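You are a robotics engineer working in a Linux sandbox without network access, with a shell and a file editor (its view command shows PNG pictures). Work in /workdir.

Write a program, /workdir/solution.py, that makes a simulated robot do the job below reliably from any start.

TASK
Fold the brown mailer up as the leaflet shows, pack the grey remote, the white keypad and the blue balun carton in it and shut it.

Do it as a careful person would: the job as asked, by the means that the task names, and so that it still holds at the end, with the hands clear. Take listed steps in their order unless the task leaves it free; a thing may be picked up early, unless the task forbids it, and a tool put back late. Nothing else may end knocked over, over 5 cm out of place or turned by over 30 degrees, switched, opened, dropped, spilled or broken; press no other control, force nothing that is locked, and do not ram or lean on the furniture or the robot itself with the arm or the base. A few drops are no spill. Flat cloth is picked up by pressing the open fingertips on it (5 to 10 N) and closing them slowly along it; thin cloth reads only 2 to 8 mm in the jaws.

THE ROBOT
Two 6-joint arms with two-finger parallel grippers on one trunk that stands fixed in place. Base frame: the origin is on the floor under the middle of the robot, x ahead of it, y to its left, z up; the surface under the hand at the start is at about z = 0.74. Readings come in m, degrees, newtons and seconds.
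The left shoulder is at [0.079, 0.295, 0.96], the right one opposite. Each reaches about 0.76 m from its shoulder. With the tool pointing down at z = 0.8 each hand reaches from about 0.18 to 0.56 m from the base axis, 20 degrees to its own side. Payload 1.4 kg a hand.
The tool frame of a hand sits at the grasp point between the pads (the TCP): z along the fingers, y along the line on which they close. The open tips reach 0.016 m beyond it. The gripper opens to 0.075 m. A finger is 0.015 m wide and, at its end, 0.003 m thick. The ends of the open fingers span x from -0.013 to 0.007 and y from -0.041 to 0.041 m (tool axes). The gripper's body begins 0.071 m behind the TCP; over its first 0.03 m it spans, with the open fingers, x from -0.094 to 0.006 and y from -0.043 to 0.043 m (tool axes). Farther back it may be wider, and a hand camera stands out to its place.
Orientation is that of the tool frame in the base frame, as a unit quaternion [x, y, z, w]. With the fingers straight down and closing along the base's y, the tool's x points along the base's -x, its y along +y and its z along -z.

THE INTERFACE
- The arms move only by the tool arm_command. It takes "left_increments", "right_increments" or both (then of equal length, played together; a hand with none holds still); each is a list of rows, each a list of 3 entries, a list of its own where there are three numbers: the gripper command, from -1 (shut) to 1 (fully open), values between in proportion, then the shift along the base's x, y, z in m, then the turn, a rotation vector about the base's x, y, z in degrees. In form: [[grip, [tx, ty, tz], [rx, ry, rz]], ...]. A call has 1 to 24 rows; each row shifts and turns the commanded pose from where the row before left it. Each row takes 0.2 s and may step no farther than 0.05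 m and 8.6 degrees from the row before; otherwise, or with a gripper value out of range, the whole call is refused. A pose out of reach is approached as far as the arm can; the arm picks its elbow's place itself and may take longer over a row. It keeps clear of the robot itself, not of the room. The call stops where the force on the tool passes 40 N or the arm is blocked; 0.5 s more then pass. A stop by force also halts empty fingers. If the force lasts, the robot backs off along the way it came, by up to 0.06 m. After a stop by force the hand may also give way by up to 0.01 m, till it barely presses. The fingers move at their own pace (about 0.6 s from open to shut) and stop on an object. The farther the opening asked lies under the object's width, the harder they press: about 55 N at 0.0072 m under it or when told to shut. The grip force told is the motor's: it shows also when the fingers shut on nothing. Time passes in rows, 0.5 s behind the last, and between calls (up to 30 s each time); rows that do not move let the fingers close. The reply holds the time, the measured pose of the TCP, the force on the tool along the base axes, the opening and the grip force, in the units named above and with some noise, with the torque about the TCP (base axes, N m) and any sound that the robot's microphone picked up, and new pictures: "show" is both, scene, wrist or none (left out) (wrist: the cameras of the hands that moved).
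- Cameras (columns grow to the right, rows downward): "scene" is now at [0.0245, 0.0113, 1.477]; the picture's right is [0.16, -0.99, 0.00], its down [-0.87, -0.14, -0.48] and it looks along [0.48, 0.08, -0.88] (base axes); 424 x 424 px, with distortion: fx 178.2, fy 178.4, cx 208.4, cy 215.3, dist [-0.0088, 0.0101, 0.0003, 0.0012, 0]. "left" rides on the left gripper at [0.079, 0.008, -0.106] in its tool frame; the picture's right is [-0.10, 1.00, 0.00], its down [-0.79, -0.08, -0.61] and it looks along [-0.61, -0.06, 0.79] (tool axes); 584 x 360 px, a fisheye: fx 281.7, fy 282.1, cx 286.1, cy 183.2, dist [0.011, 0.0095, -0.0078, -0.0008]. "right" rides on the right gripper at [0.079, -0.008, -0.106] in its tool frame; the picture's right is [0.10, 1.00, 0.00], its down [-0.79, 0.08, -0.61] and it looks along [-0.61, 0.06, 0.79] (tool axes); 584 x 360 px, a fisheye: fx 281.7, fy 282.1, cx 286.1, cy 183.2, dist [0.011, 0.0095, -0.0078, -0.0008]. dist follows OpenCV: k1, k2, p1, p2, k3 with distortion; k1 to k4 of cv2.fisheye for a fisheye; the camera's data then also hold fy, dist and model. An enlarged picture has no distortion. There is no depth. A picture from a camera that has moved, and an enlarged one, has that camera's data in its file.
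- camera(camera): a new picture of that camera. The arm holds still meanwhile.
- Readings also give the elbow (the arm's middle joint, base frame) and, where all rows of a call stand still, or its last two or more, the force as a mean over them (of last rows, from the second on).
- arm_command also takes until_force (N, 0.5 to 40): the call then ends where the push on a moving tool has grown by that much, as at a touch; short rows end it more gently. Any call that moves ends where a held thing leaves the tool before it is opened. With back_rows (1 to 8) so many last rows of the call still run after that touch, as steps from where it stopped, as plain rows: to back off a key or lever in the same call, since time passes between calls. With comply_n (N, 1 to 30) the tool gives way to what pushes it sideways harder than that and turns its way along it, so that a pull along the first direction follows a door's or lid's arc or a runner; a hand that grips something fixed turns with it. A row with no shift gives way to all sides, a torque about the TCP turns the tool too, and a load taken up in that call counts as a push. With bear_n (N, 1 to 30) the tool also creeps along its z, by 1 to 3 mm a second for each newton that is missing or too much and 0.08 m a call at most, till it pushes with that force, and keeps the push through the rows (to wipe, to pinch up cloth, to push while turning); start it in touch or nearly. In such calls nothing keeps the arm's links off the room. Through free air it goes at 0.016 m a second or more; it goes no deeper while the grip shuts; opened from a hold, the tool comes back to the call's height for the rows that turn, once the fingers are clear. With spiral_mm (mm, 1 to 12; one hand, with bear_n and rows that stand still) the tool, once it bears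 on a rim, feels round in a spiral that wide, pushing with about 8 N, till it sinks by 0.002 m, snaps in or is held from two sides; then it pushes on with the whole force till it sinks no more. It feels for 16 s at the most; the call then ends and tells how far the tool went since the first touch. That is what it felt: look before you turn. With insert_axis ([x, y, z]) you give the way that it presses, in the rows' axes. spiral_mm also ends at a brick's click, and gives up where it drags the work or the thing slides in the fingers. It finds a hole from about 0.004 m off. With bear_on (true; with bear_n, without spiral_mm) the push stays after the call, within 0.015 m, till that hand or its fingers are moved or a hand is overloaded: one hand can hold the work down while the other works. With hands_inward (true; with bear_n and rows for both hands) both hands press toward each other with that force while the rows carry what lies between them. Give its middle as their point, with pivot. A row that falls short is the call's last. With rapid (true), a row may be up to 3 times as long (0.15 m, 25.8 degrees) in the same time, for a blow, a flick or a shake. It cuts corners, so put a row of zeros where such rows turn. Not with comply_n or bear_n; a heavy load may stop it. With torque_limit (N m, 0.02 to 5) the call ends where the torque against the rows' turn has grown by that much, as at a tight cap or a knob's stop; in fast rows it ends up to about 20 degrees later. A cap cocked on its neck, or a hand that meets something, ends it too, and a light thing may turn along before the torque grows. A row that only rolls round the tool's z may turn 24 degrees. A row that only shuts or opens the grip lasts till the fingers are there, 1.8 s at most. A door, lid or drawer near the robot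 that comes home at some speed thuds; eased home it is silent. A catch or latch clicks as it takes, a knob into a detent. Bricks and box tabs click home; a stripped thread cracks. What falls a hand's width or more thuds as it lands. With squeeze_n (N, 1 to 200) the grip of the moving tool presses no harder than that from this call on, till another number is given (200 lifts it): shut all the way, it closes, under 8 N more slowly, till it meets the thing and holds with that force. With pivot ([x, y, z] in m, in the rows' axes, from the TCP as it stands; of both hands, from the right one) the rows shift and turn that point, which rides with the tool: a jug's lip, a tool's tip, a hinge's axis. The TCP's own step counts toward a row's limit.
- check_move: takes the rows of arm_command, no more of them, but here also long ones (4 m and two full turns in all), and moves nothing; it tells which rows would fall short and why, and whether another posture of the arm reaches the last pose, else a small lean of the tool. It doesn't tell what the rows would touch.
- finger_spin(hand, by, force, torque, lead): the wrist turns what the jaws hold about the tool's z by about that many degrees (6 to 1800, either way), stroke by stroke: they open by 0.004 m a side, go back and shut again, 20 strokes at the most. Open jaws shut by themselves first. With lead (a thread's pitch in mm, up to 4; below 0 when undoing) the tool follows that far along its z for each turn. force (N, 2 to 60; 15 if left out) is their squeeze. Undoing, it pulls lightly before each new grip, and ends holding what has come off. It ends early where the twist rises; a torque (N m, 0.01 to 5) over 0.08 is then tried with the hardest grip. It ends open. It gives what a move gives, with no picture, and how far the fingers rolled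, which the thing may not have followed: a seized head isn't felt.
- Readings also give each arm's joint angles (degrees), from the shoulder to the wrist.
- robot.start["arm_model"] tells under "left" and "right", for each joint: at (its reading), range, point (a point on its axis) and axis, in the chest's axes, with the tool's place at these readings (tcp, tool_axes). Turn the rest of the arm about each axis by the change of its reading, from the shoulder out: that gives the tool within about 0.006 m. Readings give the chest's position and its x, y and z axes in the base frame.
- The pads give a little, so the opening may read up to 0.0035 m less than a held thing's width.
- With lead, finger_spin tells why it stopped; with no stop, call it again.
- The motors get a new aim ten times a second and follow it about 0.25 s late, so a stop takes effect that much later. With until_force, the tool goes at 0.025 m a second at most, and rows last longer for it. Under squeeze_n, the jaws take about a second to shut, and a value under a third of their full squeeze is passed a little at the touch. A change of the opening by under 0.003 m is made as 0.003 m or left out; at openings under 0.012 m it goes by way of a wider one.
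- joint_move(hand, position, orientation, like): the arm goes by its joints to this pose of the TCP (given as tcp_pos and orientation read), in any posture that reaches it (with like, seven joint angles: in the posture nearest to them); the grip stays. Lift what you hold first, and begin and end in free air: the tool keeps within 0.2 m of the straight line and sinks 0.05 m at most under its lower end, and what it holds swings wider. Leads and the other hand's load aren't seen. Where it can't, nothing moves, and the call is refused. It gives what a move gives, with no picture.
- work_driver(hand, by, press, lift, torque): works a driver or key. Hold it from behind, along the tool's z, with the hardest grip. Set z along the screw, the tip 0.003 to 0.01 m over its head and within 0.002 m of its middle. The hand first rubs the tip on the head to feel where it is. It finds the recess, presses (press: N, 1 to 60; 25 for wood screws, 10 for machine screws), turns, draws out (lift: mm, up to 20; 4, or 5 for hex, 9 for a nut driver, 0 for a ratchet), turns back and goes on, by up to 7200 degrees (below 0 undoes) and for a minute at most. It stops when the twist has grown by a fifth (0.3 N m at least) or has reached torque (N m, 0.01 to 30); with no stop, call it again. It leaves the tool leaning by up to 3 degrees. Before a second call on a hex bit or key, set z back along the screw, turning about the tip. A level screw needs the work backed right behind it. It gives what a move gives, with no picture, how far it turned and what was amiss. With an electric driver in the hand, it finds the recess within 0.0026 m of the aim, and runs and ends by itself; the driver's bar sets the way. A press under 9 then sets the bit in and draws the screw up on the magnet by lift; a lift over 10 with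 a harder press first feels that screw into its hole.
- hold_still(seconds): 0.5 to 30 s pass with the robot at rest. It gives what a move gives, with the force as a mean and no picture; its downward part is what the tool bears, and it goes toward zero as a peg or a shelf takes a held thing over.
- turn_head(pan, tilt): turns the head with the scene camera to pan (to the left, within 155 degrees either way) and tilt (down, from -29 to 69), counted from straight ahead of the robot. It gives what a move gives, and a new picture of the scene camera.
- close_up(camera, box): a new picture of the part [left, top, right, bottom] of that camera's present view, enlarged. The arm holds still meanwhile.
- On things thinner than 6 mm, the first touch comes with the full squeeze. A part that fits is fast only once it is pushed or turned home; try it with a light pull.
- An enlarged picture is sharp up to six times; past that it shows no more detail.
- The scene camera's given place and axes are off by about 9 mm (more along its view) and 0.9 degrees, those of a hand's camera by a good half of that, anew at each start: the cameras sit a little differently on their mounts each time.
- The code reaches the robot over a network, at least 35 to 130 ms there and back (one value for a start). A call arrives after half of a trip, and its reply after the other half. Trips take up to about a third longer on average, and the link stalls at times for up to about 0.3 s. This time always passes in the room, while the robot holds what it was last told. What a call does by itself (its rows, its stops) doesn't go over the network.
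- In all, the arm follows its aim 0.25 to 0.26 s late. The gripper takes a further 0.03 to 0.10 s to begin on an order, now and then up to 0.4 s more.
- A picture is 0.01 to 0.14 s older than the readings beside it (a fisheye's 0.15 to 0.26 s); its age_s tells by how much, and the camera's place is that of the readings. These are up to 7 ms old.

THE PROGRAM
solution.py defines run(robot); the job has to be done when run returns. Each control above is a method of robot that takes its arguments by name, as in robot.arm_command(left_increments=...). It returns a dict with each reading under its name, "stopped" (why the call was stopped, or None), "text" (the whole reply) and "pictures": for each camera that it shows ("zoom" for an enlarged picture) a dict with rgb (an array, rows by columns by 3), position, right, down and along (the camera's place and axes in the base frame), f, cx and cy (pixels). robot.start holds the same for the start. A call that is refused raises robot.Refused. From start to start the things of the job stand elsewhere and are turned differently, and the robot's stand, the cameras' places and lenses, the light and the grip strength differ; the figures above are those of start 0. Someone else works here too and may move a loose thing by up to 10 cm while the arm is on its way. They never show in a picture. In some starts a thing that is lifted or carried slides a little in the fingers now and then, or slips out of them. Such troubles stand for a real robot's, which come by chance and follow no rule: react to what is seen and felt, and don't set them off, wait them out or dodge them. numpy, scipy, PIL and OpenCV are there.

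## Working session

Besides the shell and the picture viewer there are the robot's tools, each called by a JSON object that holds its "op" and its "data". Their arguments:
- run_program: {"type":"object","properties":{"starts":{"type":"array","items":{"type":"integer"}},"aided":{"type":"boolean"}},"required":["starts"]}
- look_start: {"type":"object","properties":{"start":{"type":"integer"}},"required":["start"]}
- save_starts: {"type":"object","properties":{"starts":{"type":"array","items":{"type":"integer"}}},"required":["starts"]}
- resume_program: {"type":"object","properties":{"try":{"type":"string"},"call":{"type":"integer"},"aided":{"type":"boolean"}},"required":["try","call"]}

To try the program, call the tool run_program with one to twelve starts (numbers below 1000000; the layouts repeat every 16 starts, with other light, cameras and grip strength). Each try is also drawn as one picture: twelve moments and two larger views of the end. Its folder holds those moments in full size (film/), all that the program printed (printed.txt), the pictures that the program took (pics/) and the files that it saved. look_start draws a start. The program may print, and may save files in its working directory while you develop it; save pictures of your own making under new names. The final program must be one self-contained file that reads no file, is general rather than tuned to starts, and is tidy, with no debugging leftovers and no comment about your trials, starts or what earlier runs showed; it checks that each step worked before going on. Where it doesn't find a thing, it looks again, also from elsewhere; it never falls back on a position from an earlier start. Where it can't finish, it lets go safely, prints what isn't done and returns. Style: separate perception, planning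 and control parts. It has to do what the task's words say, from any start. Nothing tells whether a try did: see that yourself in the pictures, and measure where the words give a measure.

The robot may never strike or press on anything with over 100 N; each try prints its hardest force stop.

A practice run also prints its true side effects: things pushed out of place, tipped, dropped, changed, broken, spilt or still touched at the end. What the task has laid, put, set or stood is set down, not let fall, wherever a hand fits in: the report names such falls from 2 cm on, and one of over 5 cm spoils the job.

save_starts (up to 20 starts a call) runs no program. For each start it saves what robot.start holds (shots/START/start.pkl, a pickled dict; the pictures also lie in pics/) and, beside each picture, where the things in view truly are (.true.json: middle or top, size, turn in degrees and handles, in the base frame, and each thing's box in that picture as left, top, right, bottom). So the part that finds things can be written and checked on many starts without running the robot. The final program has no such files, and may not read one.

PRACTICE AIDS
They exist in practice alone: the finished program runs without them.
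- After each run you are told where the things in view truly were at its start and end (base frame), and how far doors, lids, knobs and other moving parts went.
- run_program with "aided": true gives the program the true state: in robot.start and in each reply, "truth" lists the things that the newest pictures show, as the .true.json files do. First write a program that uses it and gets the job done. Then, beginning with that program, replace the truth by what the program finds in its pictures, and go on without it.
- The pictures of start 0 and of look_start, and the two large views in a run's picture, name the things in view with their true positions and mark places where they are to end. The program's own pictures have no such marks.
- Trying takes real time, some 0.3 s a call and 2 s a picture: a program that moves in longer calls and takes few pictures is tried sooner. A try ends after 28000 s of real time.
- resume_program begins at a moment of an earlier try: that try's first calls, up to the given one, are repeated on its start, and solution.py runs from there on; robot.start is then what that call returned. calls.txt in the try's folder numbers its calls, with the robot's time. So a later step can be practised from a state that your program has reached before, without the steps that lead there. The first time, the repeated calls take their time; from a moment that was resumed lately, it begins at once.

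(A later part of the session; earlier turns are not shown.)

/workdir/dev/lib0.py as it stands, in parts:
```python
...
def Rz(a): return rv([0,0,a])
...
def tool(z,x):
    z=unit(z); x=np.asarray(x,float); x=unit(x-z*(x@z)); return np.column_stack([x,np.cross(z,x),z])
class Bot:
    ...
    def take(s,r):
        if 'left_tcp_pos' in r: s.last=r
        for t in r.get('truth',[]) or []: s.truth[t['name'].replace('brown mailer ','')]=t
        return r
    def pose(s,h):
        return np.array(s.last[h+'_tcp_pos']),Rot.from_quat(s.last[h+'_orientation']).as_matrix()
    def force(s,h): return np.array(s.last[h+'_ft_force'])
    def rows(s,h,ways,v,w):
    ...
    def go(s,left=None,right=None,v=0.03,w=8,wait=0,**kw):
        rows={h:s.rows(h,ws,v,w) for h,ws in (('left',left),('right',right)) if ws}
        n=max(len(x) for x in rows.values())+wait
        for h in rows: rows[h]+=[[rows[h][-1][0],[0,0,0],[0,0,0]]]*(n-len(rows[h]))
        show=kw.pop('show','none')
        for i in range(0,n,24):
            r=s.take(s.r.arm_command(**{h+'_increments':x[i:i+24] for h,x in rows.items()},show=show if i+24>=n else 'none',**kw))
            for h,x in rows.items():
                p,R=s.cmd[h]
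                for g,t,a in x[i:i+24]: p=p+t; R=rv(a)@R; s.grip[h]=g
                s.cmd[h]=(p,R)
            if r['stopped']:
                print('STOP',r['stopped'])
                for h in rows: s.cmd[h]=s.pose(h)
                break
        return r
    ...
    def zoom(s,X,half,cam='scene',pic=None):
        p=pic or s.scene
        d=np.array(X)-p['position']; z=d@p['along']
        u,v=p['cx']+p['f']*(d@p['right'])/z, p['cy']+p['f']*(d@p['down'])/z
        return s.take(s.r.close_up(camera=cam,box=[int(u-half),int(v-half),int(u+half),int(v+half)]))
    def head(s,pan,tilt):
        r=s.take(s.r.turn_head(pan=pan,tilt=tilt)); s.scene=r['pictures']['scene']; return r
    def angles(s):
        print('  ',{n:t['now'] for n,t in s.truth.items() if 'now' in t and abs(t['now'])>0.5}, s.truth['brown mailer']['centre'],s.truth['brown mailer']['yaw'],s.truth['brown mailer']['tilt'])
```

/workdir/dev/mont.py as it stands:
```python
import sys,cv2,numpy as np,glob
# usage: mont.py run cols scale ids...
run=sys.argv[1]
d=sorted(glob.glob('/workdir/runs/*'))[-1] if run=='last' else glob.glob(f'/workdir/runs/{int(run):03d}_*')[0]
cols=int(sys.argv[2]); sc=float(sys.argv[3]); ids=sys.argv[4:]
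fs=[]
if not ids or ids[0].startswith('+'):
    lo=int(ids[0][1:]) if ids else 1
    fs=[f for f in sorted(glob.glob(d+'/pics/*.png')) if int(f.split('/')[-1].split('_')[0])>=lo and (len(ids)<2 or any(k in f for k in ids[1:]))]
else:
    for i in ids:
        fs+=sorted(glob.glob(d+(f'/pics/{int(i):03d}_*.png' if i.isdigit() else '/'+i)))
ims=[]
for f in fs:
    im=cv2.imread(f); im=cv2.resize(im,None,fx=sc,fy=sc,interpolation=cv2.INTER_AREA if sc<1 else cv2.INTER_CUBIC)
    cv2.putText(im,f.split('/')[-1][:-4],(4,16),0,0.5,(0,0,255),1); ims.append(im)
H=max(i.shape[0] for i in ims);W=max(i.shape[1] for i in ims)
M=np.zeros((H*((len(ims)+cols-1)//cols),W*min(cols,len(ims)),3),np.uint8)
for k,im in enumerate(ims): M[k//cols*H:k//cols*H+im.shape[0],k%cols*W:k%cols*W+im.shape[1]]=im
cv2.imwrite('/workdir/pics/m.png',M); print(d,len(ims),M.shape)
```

View /workdir/pics/m.png

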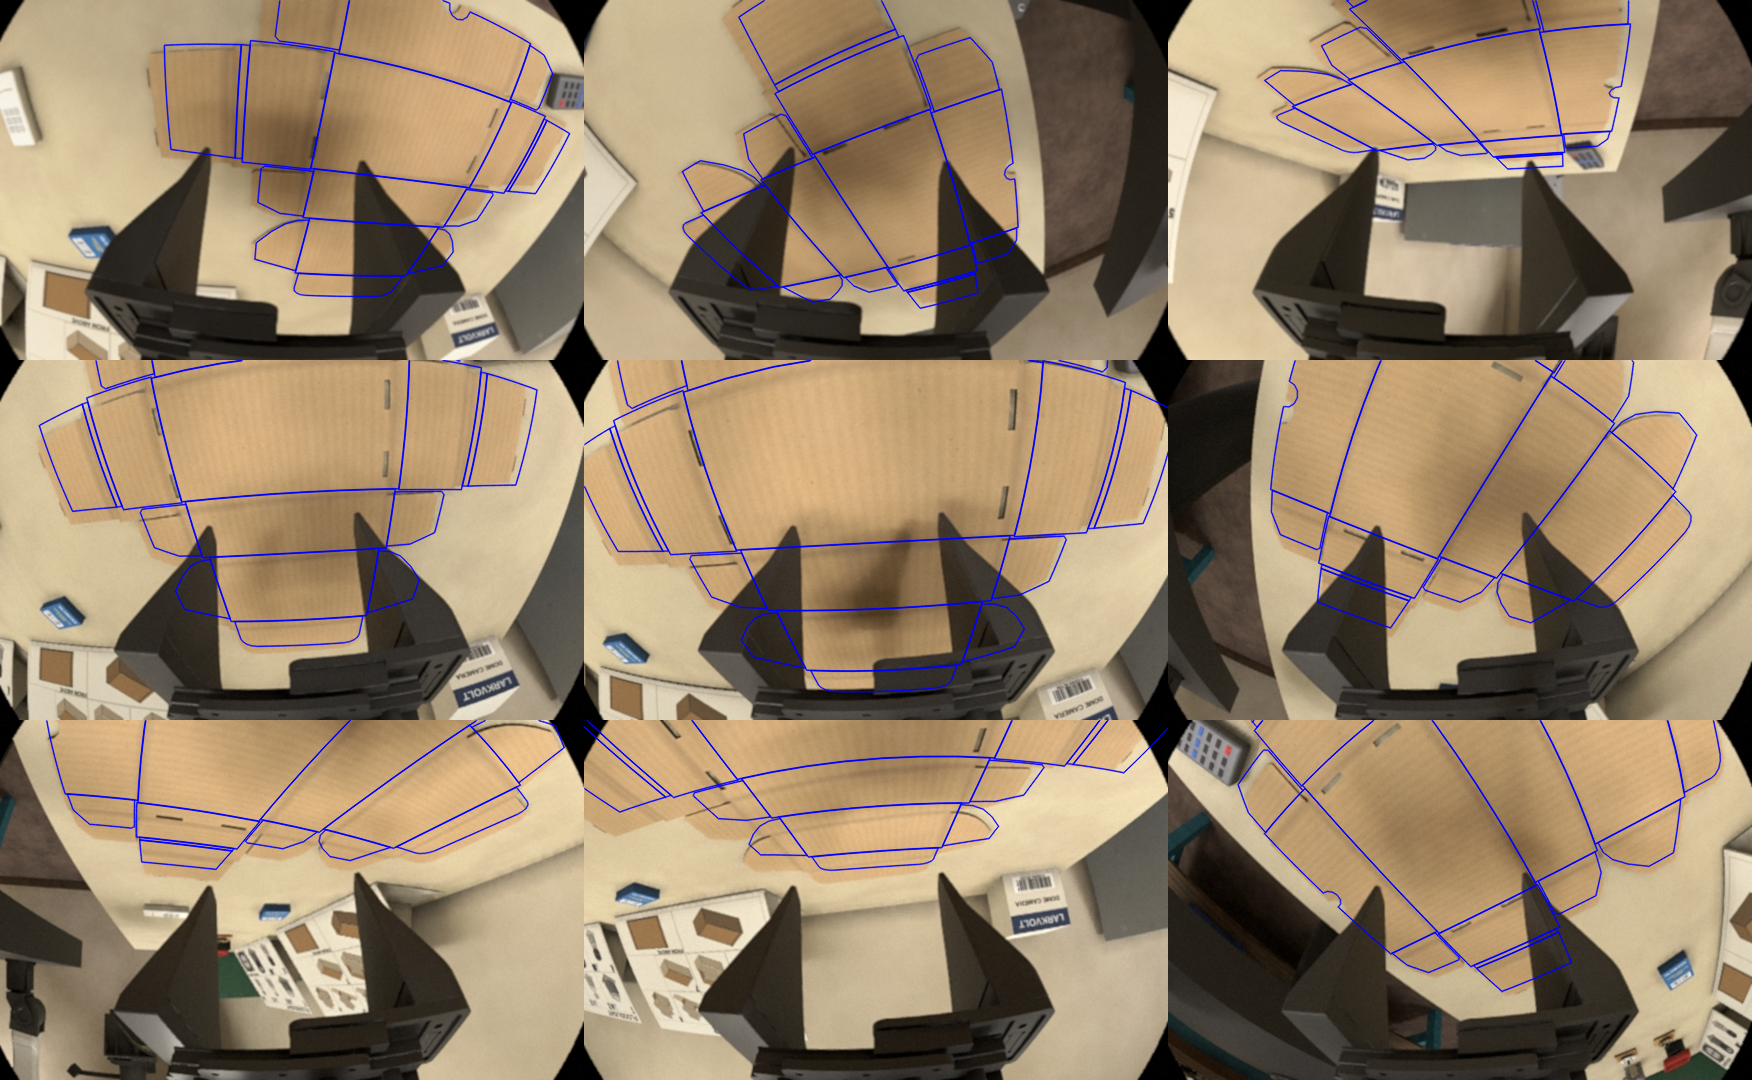

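```bash
cd /workdir; cat > dev/exp.py <<'EOF'
LOG=open('log.txt','w')
def print(*a):
    LOG.write(' '.join(str(x) for x in a)+'\n'); LOG.flush()
import pickle
class Box:
    def __init__(s,b):
        t=b.truth['brown mailer']; s.R=Rz(t['yaw']); s.t=np.array([*t['centre'][:2],0.74])
    def P(s,x,y,z): return s.t+s.R@np.array([x,y,z])/1000
    def T(s,z,x): return s.R@tool(z,x)
    def at(s,X,R,tip=(0,0,16),g=None): return (s.P(*X)-R@np.array(tip)/1000,R,g)
    def loc(s,b,h,tip=(0,0,16)):
        p,R=b.pose(h); return np.round(s.R.T@(p+R@np.array(tip)/1000-s.t)*1000,1)
def sd(a): return np.sin(np.radians(a))
def cd(a): return np.cos(np.radians(a))
EOF
cat > dev/e3.py <<'EOF'
def run(robot):
    b=Bot(robot); B=Box(b)
    b.head(-10,60)
    RL=B.T([0.3,0,-1],[0,-1,0])
    b.go(left=[B.at((-20,0,60),RL,g=-1),B.at((-20,0,12),RL)])
    b.go(left=[B.at((-20,0,-10),RL)],v=0.005,until_force=3)
    b.go(left=[(None,None)],wait=5,bear_n=10,bear_on=True); print(B.loc(b,'left'))
    tip=(0,-37.5,16)
    for tilt in (45,20):
        R=B.T([-sd(tilt),0,-cd(tilt)],[0,-1,0])
        b.go(right=[B.at((255,0,70),R,tip,1),B.at((255,0,12),R,tip)],wait=1)
        b.go(right=[B.at((255,0,-15),R,tip)],v=0.005,until_force=3); z0=B.loc(b,'right',tip)[2]; print('z0',z0)
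        b.zoom(B.P(230,0,0),20)
        for x,z in [(245,0),(240,0),(236,0),(232,0),(228,0),(227,3),(226,6),(224,12),(220,20),(215,30)]:
            b.go(right=[B.at((x,0,z0+z),R,tip)],v=0.003); print(x,z,B.loc(b,'right',tip),b.force('right')); b.angles()
            if x in (228,224,215): b.zoom(B.P(230,0,0),20)
        b.go(right=[B.at((255,0,70),R,tip,1)]); b.angles()
EOF
cat dev/lib0.py dev/exp.py dev/e3.py > solution.py
```

```text
(no output)
```

{"op": "run_program", "data": {"starts": [5], "aided": true}}

```text
start 5: the program ran to its end; ended at 38 s after 38 calls; force stops 0; side effects: spares box is still touched; picture: runs/007_start5/film.png
truly, at the start (base frame, m): brown mailer middle [0.373, -0.006, 0.741], turned -83.0 degrees; grey remote middle [0.339, 0.347, 0.748], turned -123.0 degrees; brown mailer inside top [0.377, -0.005, 0.743], turned -83.0 degrees; white keypad middle [0.512, -0.228, 0.748], turned -46.0 degrees; blue balun carton middle [0.475, -0.409, 0.748], turned -29.0 degrees; brown mailer left front ear middle [0.27, 0.103, 0.741], turned to -0.0 degrees (shut 90.0, open 0.0); brown mailer left outer wall middle [0.357, 0.125, 0.741], turned to -0.0 degrees (shut 90.0, open 0.0); brown mailer left wall top middle [0.352, 0.162, 0.741], turned to 0.0 degrees (shut 90.0, open 0.0); brown mailer left inner wall middle [0.348, 0.198, 0.741], turned to 0.0 degrees (shut 90.0, open 0.0); brown mailer right front ear middle [0.3, -0.136, 0.741], turned to -0.0 degrees (shut 90.0, open 0.0); brown mailer right outer wall middle [0.389, -0.137, 0.741], turned to -0.0 degrees (shut 90.0, open 0.0); brown mailer front wall middle [0.284, -0.017, 0.741], turned to 0.0 degrees (shut 90.0, open 0.0); brown mailer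 right wall top middle [0.393, -0.173, 0.741], turned to 0.0 degrees (shut 90.0, open 0.0); brown mailer left back ear middle [0.446, 0.124, 0.741], turned to 0.0 degrees (shut 90.0, open 0.0); brown mailer right inner wall middle [0.398, -0.209, 0.741], turned to 0.0 degrees (shut 90.0, open 0.0); brown mailer back wall middle [0.462, 0.005, 0.741], turned to -0.0 degrees (shut 90.0, open 0.0)
truly, at the end (base frame, m): brown mailer middle [0.373, -0.007, 0.741], turned -83.0 degrees; grey remote middle [0.339, 0.347, 0.748], turned -123.0 degrees; brown mailer inside top [0.377, -0.007, 0.743], turned -83.0 degrees; white keypad middle [0.512, -0.228, 0.748], turned -46.0 degrees; blue balun carton middle [0.475, -0.409, 0.748], turned -29.0 degrees; brown mailer back wall middle [0.462, 0.004, 0.741], turned to 0.0 degrees (shut 90.0, open 0.0); brown mailer right inner wall middle [0.398, -0.211, 0.742], turned to 0.1 degrees (shut 90.0, open 0.0); brown mailer front wall middle [0.284, -0.018, 0.741], turned to 0.0 degrees (shut 90.0, open 0.0); brown mailer left outer wall middle [0.357, 0.124, 0.741], turned to 0.0 degrees (shut 90.0, open 0.0); brown mailer right wall top middle [0.394, -0.175, 0.742], turned to -0.0 degrees (shut 90.0, open 0.0); brown mailer left back ear middle [0.446, 0.123, 0.742], turned to 0.0 degrees (shut 90.0, open 0.0); brown mailer left front ear middle [0.27, 0.101, 0.742], turned to 0.0 degrees (shut 90.0, open 0.0); brown mailer right outer wall middle [0.389, -0.138, 0.742], turned to 0.1 degrees (shut 90.0, open 0.0); brown mailer left wall top middle [0.352, 0.16, 0.742], turned to -0.0 degrees (shut 90.0, open 0.0); brown mailer right back ear middle [0.476, -0.115, 0.742], turned to 0.0 degrees (shut 90.0, open 0.0); brown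 mailer right front ear middle [0.3, -0.137, 0.742], turned to 0.0 degrees (shut 90.0, open 0.0)
truly, parts that move: brown mailer left front ear turns from 90 (shut) to 0 (open) degrees: -0 at the start, -0 to -0 on the way, 0 at the end; brown mailer left outer wall turns from 90 (shut) to 0 (open) degrees: -0 at the start, -0 to -0 on the way, 0 at the end; brown mailer left wall top turns from 90 (shut) to 0 (open) degrees: 0 at the start, 0 to 0 on the way, -0 at the end; brown mailer left inner wall turns from 90 (shut) to 0 (open) degrees: 0 at the start, 0 to 0 on the way, -0 at the end; brown mailer right front ear turns from 90 (shut) to 0 (open) degrees: -0 at the start, -0 to -0 on the way, 0 at the end; brown mailer right outer wall turns from 90 (shut) to 0 (open) degrees: -0 at the start, -0 to 3.7 on the way, 0.1 at the end; brown mailer front wall turns from 90 (shut) to 0 (open) degrees: 0 at the start, 0 to 0 on the way, 0 at the end; brown mailer right wall top turns from 90 (shut) to 0 (open) degrees: 0 at the start, 0 to 6.8 on the way, -0 at the end
```

```bash
cd /workdir; d=$(ls -d runs/* | tail -1); cat $d/log.txt | cut -c1-200; python3 dev/mont.py last 4 1 +2
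```

```text
STOP stopped in row 4 (left hand): the force on the tool changed by as much as was asked; the commanded pose now lies on the row's line, as far along as the tool got
[-21.7  -0.4   2.5]
STOP stopped in row 5 (right hand): the force on the tool changed by as much as was asked; the commanded pose now lies on the row's line, as far along as the tool got
z0 1.5
245 0 [249.5  -1.8   1.6] [ 5.  -5.9  1.5]
   {} [0.373, -0.007, 0.741] -83.0 0
240 0 [247.   -1.1   1.2] [ 5.8 -8.5  6.1]
   {} [0.373, -0.007, 0.741] -83.0 0
236 0 [242.8  -0.3   1.1] [ 5.  -6.4  3.6]
   {} [0.373, -0.007, 0.741] -83.0 0
232 0 [240.3  -0.2   1.2] [ 5.4 -8.8  5. ]
   {} [0.373, -0.007, 0.741] -83.0 0
228 0 [235.9   0.6   1.3] [ 4.1 -6.5  3.8]
   {} [0.373, -0.007, 0.741] -83.0 0
227 3 [234.9  -0.    1.5] [ 4.7 -8.   1.9]
   {} [0.373, -0.007, 0.741] -83.0 0
226 6 [234.9   0.1   1.9] [ 5.5 -6.7 -0.4]
   {} [0.373, -0.007, 0.741] -83.0 0
224 12 [227.9   2.1   8.2] [ 4.6 -1.9 -3.1]
   {} [0.373, -0.007, 0.741] -83.0 0
220 20 [223.3   2.2  17.3] [ 6.  -1.3 -3.7]
   {} [0.373, -0.007, 0.741] -83.0 0
215 30 [218.6   2.8  27.6] [ 5.1 -1.8 -3. ]
   {} [0.373, -0.007, 0.741] -83.0 0
   {} [0.373, -0.007, 0.741] -83.0 0
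STOP stopped in row 6 (right hand): the force on the tool changed by as much as was asked; the commanded pose now lies on the row's line, as far along as the tool got
z0 0.4
245 0 [246.5   2.1   1.2] [-3.9 -1.1  1.8]
   {} [0.373, -0.007, 0.741] -83.0 0
240 0 [241.4   2.2   1.4] [-3.9 -0.8  1.7]
   {} [0.373, -0.007, 0.741] -83.0 0
236 0 [237.5   2.2   1.7] [ 0.4 -1.4  0.8]
   {} [0.373, -0.007, 0.741] -83.0 0
232 0 [234.9   1.4   1. ] [-1.1 -2.1  1.3]
   {} [0.373, -0.007, 0.741] -83.0 0
228 0 [234.3   1.6   0.7] [-1.1 -2.5  2.8]
   {} [0.373, -0.007, 0.741] -83.0 0
227 3 [234.1   1.6   1.1] [-1.5 -3.3 -1.1]
   {} [0.373, -0.007, 0.741] -83.0 0
226 6 [234.1   1.7   2.7] [ 3.6 -2.8 -3.5]
   {} [0.373, -0.007, 0.741] -83.0 0
224 12 [233.6   1.6   8.3] [ 1.2 -2.5 -2.9]
   {'right outer wall': 2.0, 'right wall top': 0.9, 'right inner wall': 0.7} [0.373, -0.007, 0.741] -83.0 0
220 20 [232.4   1.5  16.3] [ 1.1 -3.4 -3.3]
   {'right outer wall': 3.2, 'right wall top': 3.1, 'right inner wall': 2.8} [0.373, -0.007, 0.741] -83.0 0
215 30 [229.8   1.2  26.3] [ 2.  -5.1 -3. ]
   {'right outer wall': 3.7, 'right wall top': 6.8, 'right inner wall': 6.5} [0.373, -0.007, 0.741] -83.0 0
   {} [0.373, -0.007, 0.741] -83.0 0
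/workdir/runs/007_start5 8 (848, 1696, 3)
```

View /workdir/pics/m.png

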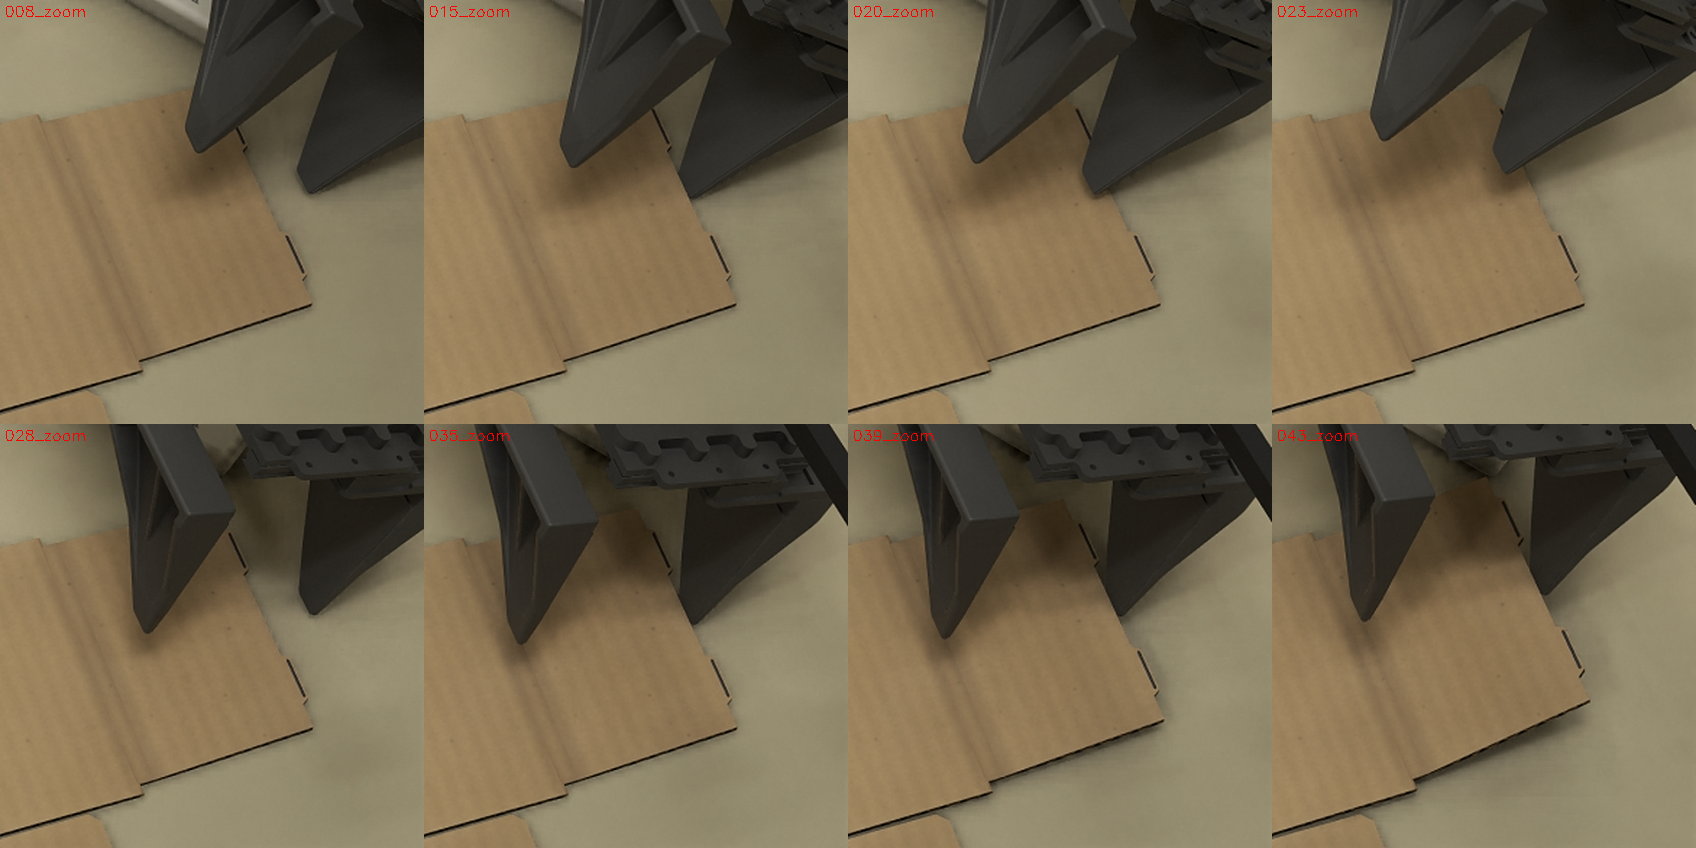

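```bash
cd /workdir; cat > dev/e4.py <<'EOF'
def run(robot):
    b=Bot(robot); B=Box(b)
    b.head(-0,65)
    RL=B.T([0.6,0,-1],[0,-1,0])
    b.go(left=[B.at((-70,30,60),RL,g=-1),B.at((-70,30,12),RL)])
    b.go(left=[B.at((-70,30,-10),RL)],v=0.005,until_force=3)
    b.go(left=[(None,None)],wait=5,bear_n=14,bear_on=True); print(B.loc(b,'left'))
    tip=(0,0,16)
    def arc(a,r,x=60,off=0): return (x,-56.5-r*cd(a)-off*sd(a),1.5+r*sd(a)-off*cd(a))
    tilt=15
    R=B.T([0,sd(tilt),-cd(tilt)],[1,0,0])
    b.go(right=[B.at((60,-135,70),R,tip,-1),B.at((60,-135,12),R,tip)],wait=1)
    b.go(right=[B.at((60,-135,-15),R,tip)],v=0.005,until_force=3); z0=B.loc(b,'right',tip)[2]; print('z0',z0)
    b.go(right=[B.at((60,-113,z0-1),R,tip)],v=0.005); print(B.loc(b,'right',tip),b.force('right'))
    b.zoom(B.P(40,-90,20),25)
    for a in (15,30,45,60):
        Ra=B.T([0,sd(tilt),-cd(tilt)],[1,0,0])
        b.go(right=[B.at(arc(a,57),Ra,tip)],v=0.008); print(a,B.loc(b,'right',tip),b.force('right')); b.angles()
        b.zoom(B.P(40,-90,20),25)
    b.go(right=[B.at(arc(55,95),R,tip)]); b.angles()
    b.take(robot.hold_still(seconds=3)); b.angles()
    b.zoom(B.P(40,-90,20),25)
EOF
cat dev/lib0.py dev/exp.py dev/e4.py > solution.py
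```

```text
(no output)
```

{"op": "run_program", "data": {"starts": [5], "aided": true}}

```text
start 5: the program ran to its end; ended at 24 s after 19 calls; force stops 0; side effects: spares box is still touched; picture: runs/008_start5/film.png
truly, at the start (base frame, m): brown mailer middle [0.373, -0.006, 0.741], turned -83.0 degrees; grey remote middle [0.339, 0.347, 0.748], turned -123.0 degrees; brown mailer inside top [0.377, -0.005, 0.743], turned -83.0 degrees; white keypad middle [0.512, -0.228, 0.748], turned -46.0 degrees; blue balun carton middle [0.475, -0.409, 0.748], turned -29.0 degrees; brown mailer left front ear middle [0.27, 0.103, 0.741], turned to -0.0 degrees (shut 90.0, open 0.0); brown mailer left outer wall middle [0.357, 0.125, 0.741], turned to -0.0 degrees (shut 90.0, open 0.0); brown mailer left wall top middle [0.352, 0.162, 0.741], turned to 0.0 degrees (shut 90.0, open 0.0); brown mailer left inner wall middle [0.348, 0.198, 0.741], turned to 0.0 degrees (shut 90.0, open 0.0); brown mailer right front ear middle [0.3, -0.136, 0.741], turned to -0.0 degrees (shut 90.0, open 0.0); brown mailer right outer wall middle [0.389, -0.137, 0.741], turned to -0.0 degrees (shut 90.0, open 0.0); brown mailer front wall middle [0.284, -0.017, 0.741], turned to 0.0 degrees (shut 90.0, open 0.0); brown mailer right wall top middle [0.393, -0.173, 0.741], turned to 0.0 degrees (shut 90.0, open 0.0); brown mailer left back ear middle [0.446, 0.124, 0.741], turned to 0.0 degrees (shut 90.0, open 0.0); brown mailer right inner wall middle [0.398, -0.209, 0.741], turned to 0.0 degrees (shut 90.0, open 0.0); brown mailer back wall middle [0.462, 0.005, 0.741], turned to -0.0 degrees (shut 90.0, open 0.0)
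truly, at the end (base frame, m): brown mailer middle [0.374, -0.019, 0.741], turned -83.0 degrees; grey remote middle [0.339, 0.347, 0.748], turned -123.0 degrees; brown mailer inside top [0.378, -0.019, 0.743], turned -83.0 degrees; white keypad middle [0.512, -0.228, 0.748], turned -46.0 degrees; blue balun carton middle [0.475, -0.409, 0.748], turned -29.0 degrees; brown mailer left outer wall middle [0.357, 0.111, 0.741], turned to 0.0 degrees (shut 90.0, open 0.0); brown mailer left back ear middle [0.447, 0.111, 0.742], turned to 0.0 degrees (shut 90.0, open 0.0); brown mailer left wall top middle [0.353, 0.148, 0.742], turned to 0.0 degrees (shut 90.0, open 0.0); brown mailer back wall middle [0.463, -0.008, 0.741], turned to 0.0 degrees (shut 90.0, open 0.0); brown mailer left front ear middle [0.271, 0.089, 0.742], turned to 0.0 degrees (shut 90.0, open 0.0); brown mailer left inner wall middle [0.348, 0.184, 0.742], turned to 0.0 degrees (shut 90.0, open 0.0); brown mailer front wall middle [0.285, -0.031, 0.742], turned to 0.1 degrees (shut 90.0, open 0.0); brown mailer left lid wing middle [0.537, 0.114, 0.742], turned to 0.0 degrees (shut 90.0, open 0.0); brown mailer right front ear middle [0.301, -0.15, 0.742], turned to 0.0 degrees (shut 90.0, open 0.0); brown mailer lid middle [0.551, 0.003, 0.742], turned to -0.0 degrees (shut 90.0, open 0.0); brown mailer right outer wall middle [0.391, -0.15, 0.742], turned to 0.1 degrees (shut 90.0, open 0.0)
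truly, parts that move: brown mailer left front ear turns from 90 (shut) to 0 (open) degrees: -0 at the start, -0 to -0 on the way, 0 at the end; brown mailer left outer wall turns from 90 (shut) to 0 (open) degrees: -0 at the start, -0 to -0 on the way, 0 at the end; brown mailer left wall top turns from 90 (shut) to 0 (open) degrees: 0 at the start, 0 to 0 on the way, 0 at the end; brown mailer left inner wall turns from 90 (shut) to 0 (open) degrees: 0 at the start, 0 to 0 on the way, 0 at the end; brown mailer right front ear turns from 90 (shut) to 0 (open) degrees: -0 at the start, -0 to -0 on the way, 0 at the end; brown mailer right outer wall turns from 90 (shut) to 0 (open) degrees: -0 at the start, -0 to 0.1 on the way, 0.1 at the end; brown mailer front wall turns from 90 (shut) to 0 (open) degrees: 0 at the start, 0 to 0.1 on the way, 0.1 at the end; brown mailer right wall top turns from 90 (shut) to 0 (open) degrees: 0 at the start, 0 to 0 on the way, 0 at the end
```

```bash
cd /workdir; d=$(ls -d runs/* | tail -1); cat $d/log.txt | cut -c1-120; python3 dev/mont.py last 3 0.8 +2
```

```text
STOP stopped in row 4 (left hand): the force on the tool changed by as much as was asked; the commanded pose now lies on
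[-61.6  28.2   1.9]
z0 45.0
[  59.  -111.5  101.1] [-1.3  0.4 -3.3]
15 [  63.1 -111.9   77.1] [-0.5 -0.6  2.2]
   {} [0.374, -0.019, 0.741] -83.0 0
30 [  60.7 -104.1   88.2] [-0.7  1.4 -3.4]
   {} [0.374, -0.019, 0.741] -83.0 0
45 [ 61.3 -95.1 100. ] [-0.6  0.8 -2.9]
   {} [0.374, -0.019, 0.741] -83.0 0
60 [ 59.7 -82.6 111.1] [-2.4 -4.3 -0.1]
   {} [0.374, -0.019, 0.741] -83.0 0
   {} [0.374, -0.019, 0.741] -83.0 0
   {} [0.374, -0.019, 0.741] -83.0 0
/workdir/runs/008_start5 6 (678, 1017, 3)
```

View /workdir/pics/m.png

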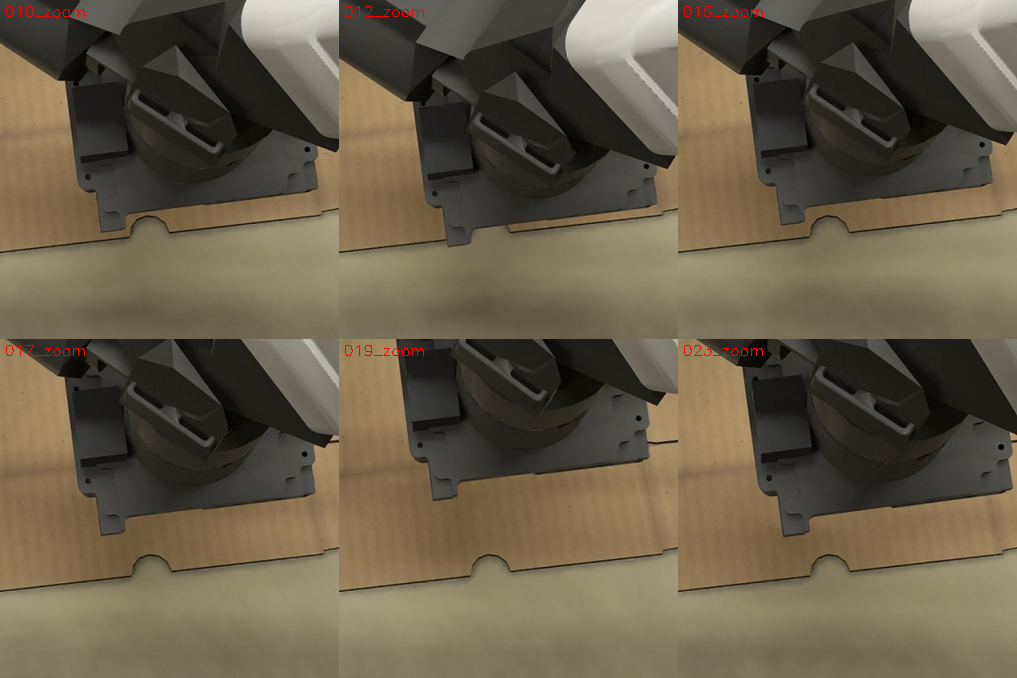

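```bash
cd /workdir; python3 - <<'EOF'
s=open('dev/lib0.py').read()
s=s.replace("""        if 'left_tcp_pos' in r: s.last=r
""","""        if 'left_tcp_pos' in r: s.last=r
        for k,v in r.items():
            if isinstance(v,str) and k not in ('text','stopped'): print('NOTE',k,':',v)
""")
s=s.replace("""            r=s.take(s.r.arm_command(""","""            c=s.r.check_move(**{h+'_increments':x[i:i+24] for h,x in rows.items()})
            if 'short' in c['text'] and 'would' in c['text']: print('CHECK',c['text'][:400])
            r=s.take(s.r.arm_command(""")
s=s.replace("print('STOP',r['stopped'])","print('STOP',r['stopped'][:70])")
open('dev/lib0.py','w').write(s)
s=open('dev/e4.py').read()
s=s.replace("b.go(left=[(None,None)],wait=5,bear_n=14,bear_on=True); print(B.loc(b,'left'))","b.go(left=[(b.cmd['left'][0]-[0,0,0.008],None)],wait=1); print(B.loc(b,'left'),b.force('left'))")
s=s.replace("R=B.T([0,sd(tilt),-cd(tilt)],[1,0,0])","R=B.T([-0.3,sd(tilt),-cd(tilt)],[1,0,0])").replace("Ra=B.T([0,","Ra=B.T([-0.3,").replace("Ra=B.T([-0.3,-0.3","Ra=B.T([-0.3")
s=s.replace("b.zoom(B.P(40,-90,20),25)","b.zoom(B.P(0,-50,40),50)")
open('dev/e4.py','w').write(s)
EOF
grep -n "B.T" dev/e4.py; cat dev/lib0.py dev/exp.py dev/e4.py > solution.py
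```

```text
4:    RL=B.T([0.6,0,-1],[0,-1,0])
11:    R=B.T([-0.3,sd(tilt),-cd(tilt)],[1,0,0])
17:        Ra=B.T([-0.3,sd(tilt),-cd(tilt)],[1,0,0])
```

{"op": "run_program", "data": {"starts": [5], "aided": true}}

```text
start 5: the program ran to its end; ended at 23 s after 30 calls; force stops 0; side effects: spares box is still touched; picture: runs/009_start5/film.png
truly, at the start (base frame, m): brown mailer middle [0.373, -0.006, 0.741], turned -83.0 degrees; grey remote middle [0.339, 0.347, 0.748], turned -123.0 degrees; brown mailer inside top [0.377, -0.005, 0.743], turned -83.0 degrees; white keypad middle [0.512, -0.228, 0.748], turned -46.0 degrees; blue balun carton middle [0.475, -0.409, 0.748], turned -29.0 degrees; brown mailer left front ear middle [0.27, 0.103, 0.741], turned to -0.0 degrees (shut 90.0, open 0.0); brown mailer left outer wall middle [0.357, 0.125, 0.741], turned to -0.0 degrees (shut 90.0, open 0.0); brown mailer left wall top middle [0.352, 0.162, 0.741], turned to 0.0 degrees (shut 90.0, open 0.0); brown mailer left inner wall middle [0.348, 0.198, 0.741], turned to 0.0 degrees (shut 90.0, open 0.0); brown mailer right front ear middle [0.3, -0.136, 0.741], turned to -0.0 degrees (shut 90.0, open 0.0); brown mailer right outer wall middle [0.389, -0.137, 0.741], turned to -0.0 degrees (shut 90.0, open 0.0); brown mailer front wall middle [0.284, -0.017, 0.741], turned to 0.0 degrees (shut 90.0, open 0.0); brown mailer right wall top middle [0.393, -0.173, 0.741], turned to 0.0 degrees (shut 90.0, open 0.0); brown mailer left back ear middle [0.446, 0.124, 0.741], turned to 0.0 degrees (shut 90.0, open 0.0); brown mailer right inner wall middle [0.398, -0.209, 0.741], turned to 0.0 degrees (shut 90.0, open 0.0); brown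 mailer back wall middle [0.462, 0.005, 0.741], turned to -0.0 degrees (shut 90.0, open 0.0)
truly, at the end (base frame, m): brown mailer middle [0.373, -0.009, 0.741], turned -83.0 degrees; grey remote middle [0.339, 0.347, 0.748], turned -123.0 degrees; brown mailer inside top [0.377, -0.009, 0.743], turned -83.0 degrees; white keypad middle [0.512, -0.228, 0.748], turned -46.0 degrees; blue balun carton middle [0.475, -0.409, 0.748], turned -29.0 degrees; brown mailer left outer wall middle [0.357, 0.122, 0.741], turned to 0.0 degrees (shut 90.0, open 0.0); brown mailer left back ear middle [0.446, 0.121, 0.742], turned to 0.0 degrees (shut 90.0, open 0.0); brown mailer left wall top middle [0.352, 0.159, 0.742], turned to -0.0 degrees (shut 90.0, open 0.0); brown mailer back wall middle [0.463, 0.002, 0.741], turned to 0.0 degrees (shut 90.0, open 0.0); brown mailer left front ear middle [0.27, 0.099, 0.742], turned to 0.0 degrees (shut 90.0, open 0.0); brown mailer left inner wall middle [0.348, 0.195, 0.742], turned to -0.0 degrees (shut 90.0, open 0.0); brown mailer right front ear middle [0.3, -0.139, 0.742], turned to -0.0 degrees (shut 90.0, open 0.0); brown mailer front wall middle [0.284, -0.02, 0.742], turned to 0.0 degrees (shut 90.0, open 0.0); brown mailer left lid wing middle [0.536, 0.124, 0.742], turned to 0.0 degrees (shut 90.0, open 0.0); brown mailer lid middle [0.55, 0.013, 0.742], turned to -0.0 degrees (shut 90.0, open 0.0); brown mailer right outer wall middle [0.39, -0.14, 0.742], turned to 0.0 degrees (shut 90.0, open 0.0)
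truly, parts that move: brown mailer left front ear turns from 90 (shut) to 0 (open) degrees: -0 at the start, -0 to -0 on the way, 0 at the end; brown mailer left outer wall turns from 90 (shut) to 0 (open) degrees: -0 at the start, -0 to -0 on the way, 0 at the end; brown mailer left wall top turns from 90 (shut) to 0 (open) degrees: 0 at the start, 0 to 0 on the way, -0 at the end; brown mailer left inner wall turns from 90 (shut) to 0 (open) degrees: 0 at the start, 0 to 0 on the way, -0 at the end; brown mailer right front ear turns from 90 (shut) to 0 (open) degrees: -0 at the start, -0 to -0 on the way, -0 at the end; brown mailer right outer wall turns from 90 (shut) to 0 (open) degrees: -0 at the start, -0 to -0 on the way, 0 at the end; brown mailer front wall turns from 90 (shut) to 0 (open) degrees: 0 at the start, 0 to 0.1 on the way, 0 at the end; brown mailer right wall top turns from 90 (shut) to 0 (open) degrees: 0 at the start, 0 to 0 on the way, -0 at the end
```

```bash
cd /workdir; d=$(ls -d runs/* | tail -1); cat $d/log.txt | cut -c1-420; python3 dev/mont.py last 3 0.8 +2
```

```text
NOTE stopped in row 4 (left hand) : the force on the tool changed by as much as was asked; the commanded pose now lies on the row's line, as far along as the tool got
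STOP stopped in row 4 (left hand): the force on the tool changed by as much
[-69.3  28.6   2.4] [-3.4  5.4 11.3]
CHECK right hand would fall short: row 14, 15 (row 14: the arm would meet the robot's body; short by 0.018 m and 0.0 degrees; no clear posture reaches the last pose from here; it does with the tool turned by [-3.0, 14.0, 4.0] degrees about the base axes)
NOTE right hand out of reach, approached as far as the arm can : row 14 (row 14: the arm would meet the robot's body; short by 0.018 m and 0.0 degrees)
z0 32.8
[  59.1 -111.2   77.9] [-1.   1.4 -2.7]
NOTE 4.23 times; it has an f, cx and cy of its own : 
15 [  62.6 -112.8   63.7] [-0.6  0.4  2.6]
   {} [0.373, -0.009, 0.741] -83.0 0
NOTE 4.23 times; it has an f, cx and cy of its own : 
30 [  59.8 -104.1   76.2] [ 0.7  1.2 -4.3]
   {} [0.373, -0.009, 0.741] -83.0 0
NOTE 4.23 times; it has an f, cx and cy of its own : 
45 [ 59.4 -95.6  87.7] [-0.7  1.  -3.3]
   {} [0.373, -0.009, 0.741] -83.0 0
NOTE 4.23 times; it has an f, cx and cy of its own : 
60 [ 58.3 -83.6  98.4] [-3.5 -3.   0.4]
   {} [0.373, -0.009, 0.741] -83.0 0
NOTE 4.23 times; it has an f, cx and cy of its own : 
   {} [0.373, -0.009, 0.741] -83.0 0
   {} [0.373, -0.009, 0.741] -83.0 0
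NOTE 4.23 times; it has an f, cx and cy of its own : 
/workdir/runs/009_start5 6 (678, 1017, 3)
```

View /workdir/pics/m.png

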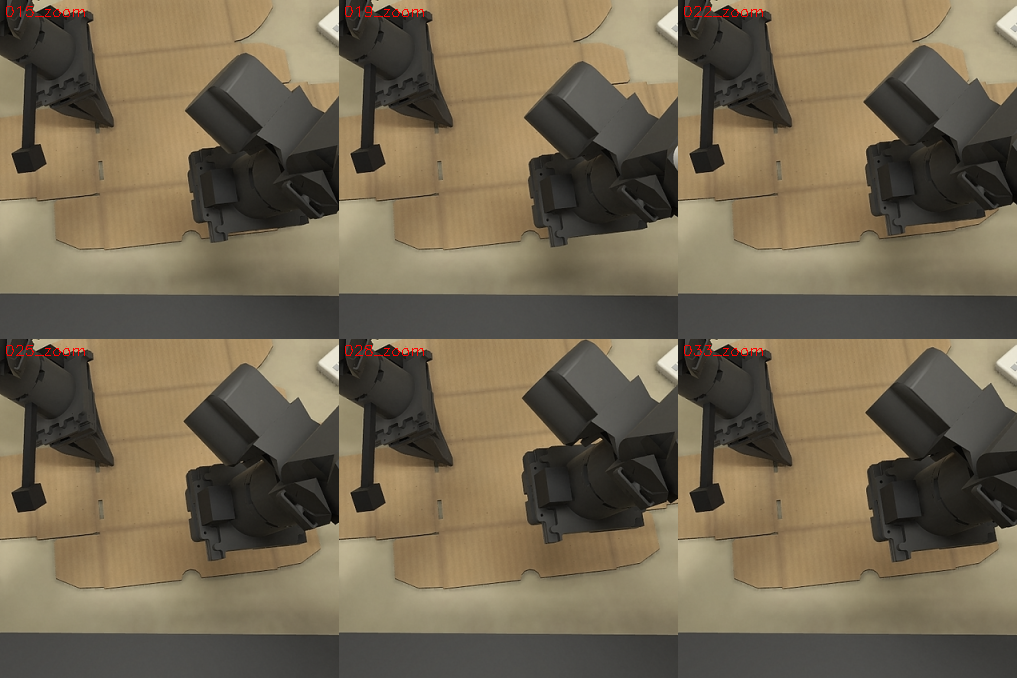

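```bash
cd /workdir; sed -i "s/if isinstance(v,str) and k not in ('text','stopped'): print/if isinstance(v,str) and k not in ('text','stopped') and 'times' not in k and 'stopped in' not in k: print/" dev/lib0.py
cat > dev/e4.py <<'EOF'
def run(robot):
    b=Bot(robot); B=Box(b)
    b.head(-15,62)
    RL=B.T([-0.6,0,-1],[0,-1,0])
    b.go(right=[B.at((70,30,60),RL,g=-1),B.at((70,30,12),RL)])
    b.go(right=[B.at((70,30,-10),RL)],v=0.005,until_force=3)
    b.go(right=[(b.cmd['right'][0]-[0,0,0.010],None)],wait=1); print(B.loc(b,'right'),b.force('right'))
    tip=(0,0,16); h='left'; X=-40
    def arc(a,r,off=0): return (X,-56.5-r*cd(a)-off*sd(a),1.5+r*sd(a)-off*cd(a))
    tilt=20
    R=B.T([0.0,sd(tilt),-cd(tilt)],[-1,0,0])
    b.go(left=[B.at((X,-135,70),R,tip,-1),B.at((X,-135,12),R,tip)],wait=1)
    b.go(left=[B.at((X,-135,-15),R,tip)],v=0.005,until_force=3); z0=B.loc(b,h,tip)[2]; print('z0',z0)
    b.go(left=[B.at((X,-109,z0-1),R,tip)],v=0.005); print(B.loc(b,h,tip),b.force(h))
    b.zoom(B.P(0,-60,20),30)
    for a in (15,30,45,60):
        b.go(left=[B.at(arc(a,52),R,tip)],v=0.008); print(a,B.loc(b,h,tip),b.force(h)); b.angles()
    b.zoom(B.P(0,-60,20),30)
    b.go(left=[B.at(arc(55,100),R,tip)]); b.angles()
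    b.take(robot.hold_still(seconds=3)); b.angles()
    b.zoom(B.P(0,-60,20),30)
EOF
cat dev/lib0.py dev/exp.py dev/e4.py > solution.py
```

```text
(no output)
```

{"op": "run_program", "data": {"starts": [9], "aided": true}}

```text
start 9: the program ran to its end; ended at 24 s after 27 calls; force stops 0; side effects: spares box is still touched; picture: runs/010_start9/film.png
truly, at the start (base frame, m): brown mailer middle [0.437, -0.094, 0.741], turned -85.0 degrees; grey remote middle [0.5, 0.227, 0.748], turned -177.0 degrees; brown mailer inside top [0.441, -0.094, 0.743], turned -85.0 degrees; white keypad middle [0.515, -0.496, 0.748], turned 6.0 degrees; blue balun carton middle [0.408, -0.389, 0.748], turned 160.0 degrees; brown mailer right front ear middle [0.358, -0.221, 0.741], turned to -0.0 degrees (shut 90.0, open 0.0); brown mailer right wall top middle [0.451, -0.262, 0.741], turned to 0.0 degrees (shut 90.0, open 0.0); brown mailer right inner wall middle [0.454, -0.298, 0.741], turned to 0.0 degrees (shut 90.0, open 0.0); brown mailer right outer wall middle [0.448, -0.225, 0.741], turned to -0.0 degrees (shut 90.0, open 0.0); brown mailer front wall middle [0.347, -0.101, 0.741], turned to 0.0 degrees (shut 90.0, open 0.0); brown mailer right back ear middle [0.535, -0.206, 0.741], turned to 0.0 degrees (shut 90.0, open 0.0); brown mailer back wall middle [0.526, -0.086, 0.741], turned to -0.0 degrees (shut 90.0, open 0.0); brown mailer right lid wing middle [0.624, -0.191, 0.741], turned to 0.0 degrees (shut 90.0, open 0.0); brown mailer left front ear middle [0.338, 0.018, 0.741], turned to -0.0 degrees (shut 90.0, open 0.0); brown mailer left inner wall middle [0.42, 0.11, 0.741], turned to 0.0 degrees (shut 90.0, open 0.0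); brown mailer left outer wall middle [0.426, 0.038, 0.741], turned to -0.0 degrees (shut 90.0, open 0.0)
truly, at the end (base frame, m): brown mailer middle [0.45, -0.086, 0.741], turned -93.0 degrees; grey remote middle [0.5, 0.227, 0.748], turned -177.0 degrees; brown mailer inside top [0.454, -0.086, 0.743], turned -93.0 degrees; white keypad middle [0.515, -0.496, 0.748], turned 6.0 degrees; blue balun carton middle [0.408, -0.389, 0.748], turned 160.0 degrees; brown mailer right outer wall middle [0.443, -0.218, 0.742], turned to 0.0 degrees (shut 90.0, open 0.0); brown mailer right back ear middle [0.532, -0.211, 0.742], turned to 0.0 degrees (shut 90.0, open 0.0); brown mailer right wall top middle [0.441, -0.254, 0.742], turned to -0.0 degrees (shut 90.0, open 0.0); brown mailer front wall middle [0.361, -0.081, 0.742], turned to 0.1 degrees (shut 90.0, open 0.0); brown mailer back wall middle [0.54, -0.091, 0.741], turned to 0.0 degrees (shut 90.0, open 0.0); brown mailer right front ear middle [0.355, -0.201, 0.742], turned to 0.0 degrees (shut 90.0, open 0.0); brown mailer right inner wall middle [0.439, -0.291, 0.742], turned to -0.0 degrees (shut 90.0, open 0.0); brown mailer left front ear middle [0.369, 0.039, 0.742], turned to 0.0 degrees (shut 90.0, open 0.0); brown mailer right lid wing middle [0.622, -0.208, 0.742], turned to 0.0 degrees (shut 90.0, open 0.0); brown mailer lid middle [0.629, -0.096, 0.742], turned to -0.0 degrees (shut 90.0, open 0.0); brown mailer left outer wall middle [0.458, 0.046, 0.742], turned to 0.0 degrees (shut 90.0, open 0.0)
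truly, parts that move: brown mailer right front ear turns from 90 (shut) to 0 (open) degrees: -0 at the start, -0 to -0 on the way, 0 at the end; brown mailer right wall top turns from 90 (shut) to 0 (open) degrees: 0 at the start, 0 to 0 on the way, -0 at the end; brown mailer right inner wall turns from 90 (shut) to 0 (open) degrees: 0 at the start, 0 to 0 on the way, -0 at the end; brown mailer right outer wall turns from 90 (shut) to 0 (open) degrees: -0 at the start, -0 to -0 on the way, 0 at the end; brown mailer front wall turns from 90 (shut) to 0 (open) degrees: 0 at the start, 0 to 0.1 on the way, 0.1 at the end; brown mailer right back ear turns from 90 (shut) to 0 (open) degrees: 0 at the start, 0 to 0 on the way, 0 at the end; brown mailer back wall turns from 90 (shut) to 0 (open) degrees: -0 at the start, -0 to -0 on the way, 0 at the end; brown mailer right lid wing turns from 90 (shut) to 0 (open) degrees: 0 at the start, 0 to 0 on the way, 0 at the end
```

```bash
cd /workdir; d=$(ls -d runs/* | tail -1); cat $d/log.txt | cut -c1-420; python3 dev/mont.py last 3 0.8 +2; tail -3 $d/calls.txt
```

```text
STOP stopped in row 4 (right hand): the force on the tool changed by as muc
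[70.3 28.8  2.3] [-4.7 -4.5 10.9]
STOP stopped in row 5 (left hand): the force on the tool changed by as much
z0 2.5
[ -41.6 -113.7    1.8] [-5.   6.3  3.4]
15 [ -40.5 -108.    10.4] [-0.1 -1.1 -3.5]
   {} [0.451, -0.086, 0.741] -93.0 0
30 [ -39.  -102.3   21.5] [ 0.1 -1.6 -3.2]
   {} [0.451, -0.086, 0.741] -93.0 0
45 [-38.8 -94.5  32.7] [-0.1 -0.9 -3.4]
   {} [0.451, -0.086, 0.741] -93.0 0
60 [-39.2 -83.   42.8] [ 1.6 -5.7 -2.7]
   {} [0.451, -0.086, 0.741] -93.0 0
   {} [0.45, -0.086, 0.741] -93.0 0
   {} [0.45, -0.086, 0.741] -93.0 0
/workdir/runs/010_start9 3 (339, 1017, 3)
25 19.9 s arm_command
26 23.5 s hold_still
27 23.5 s close_up
```

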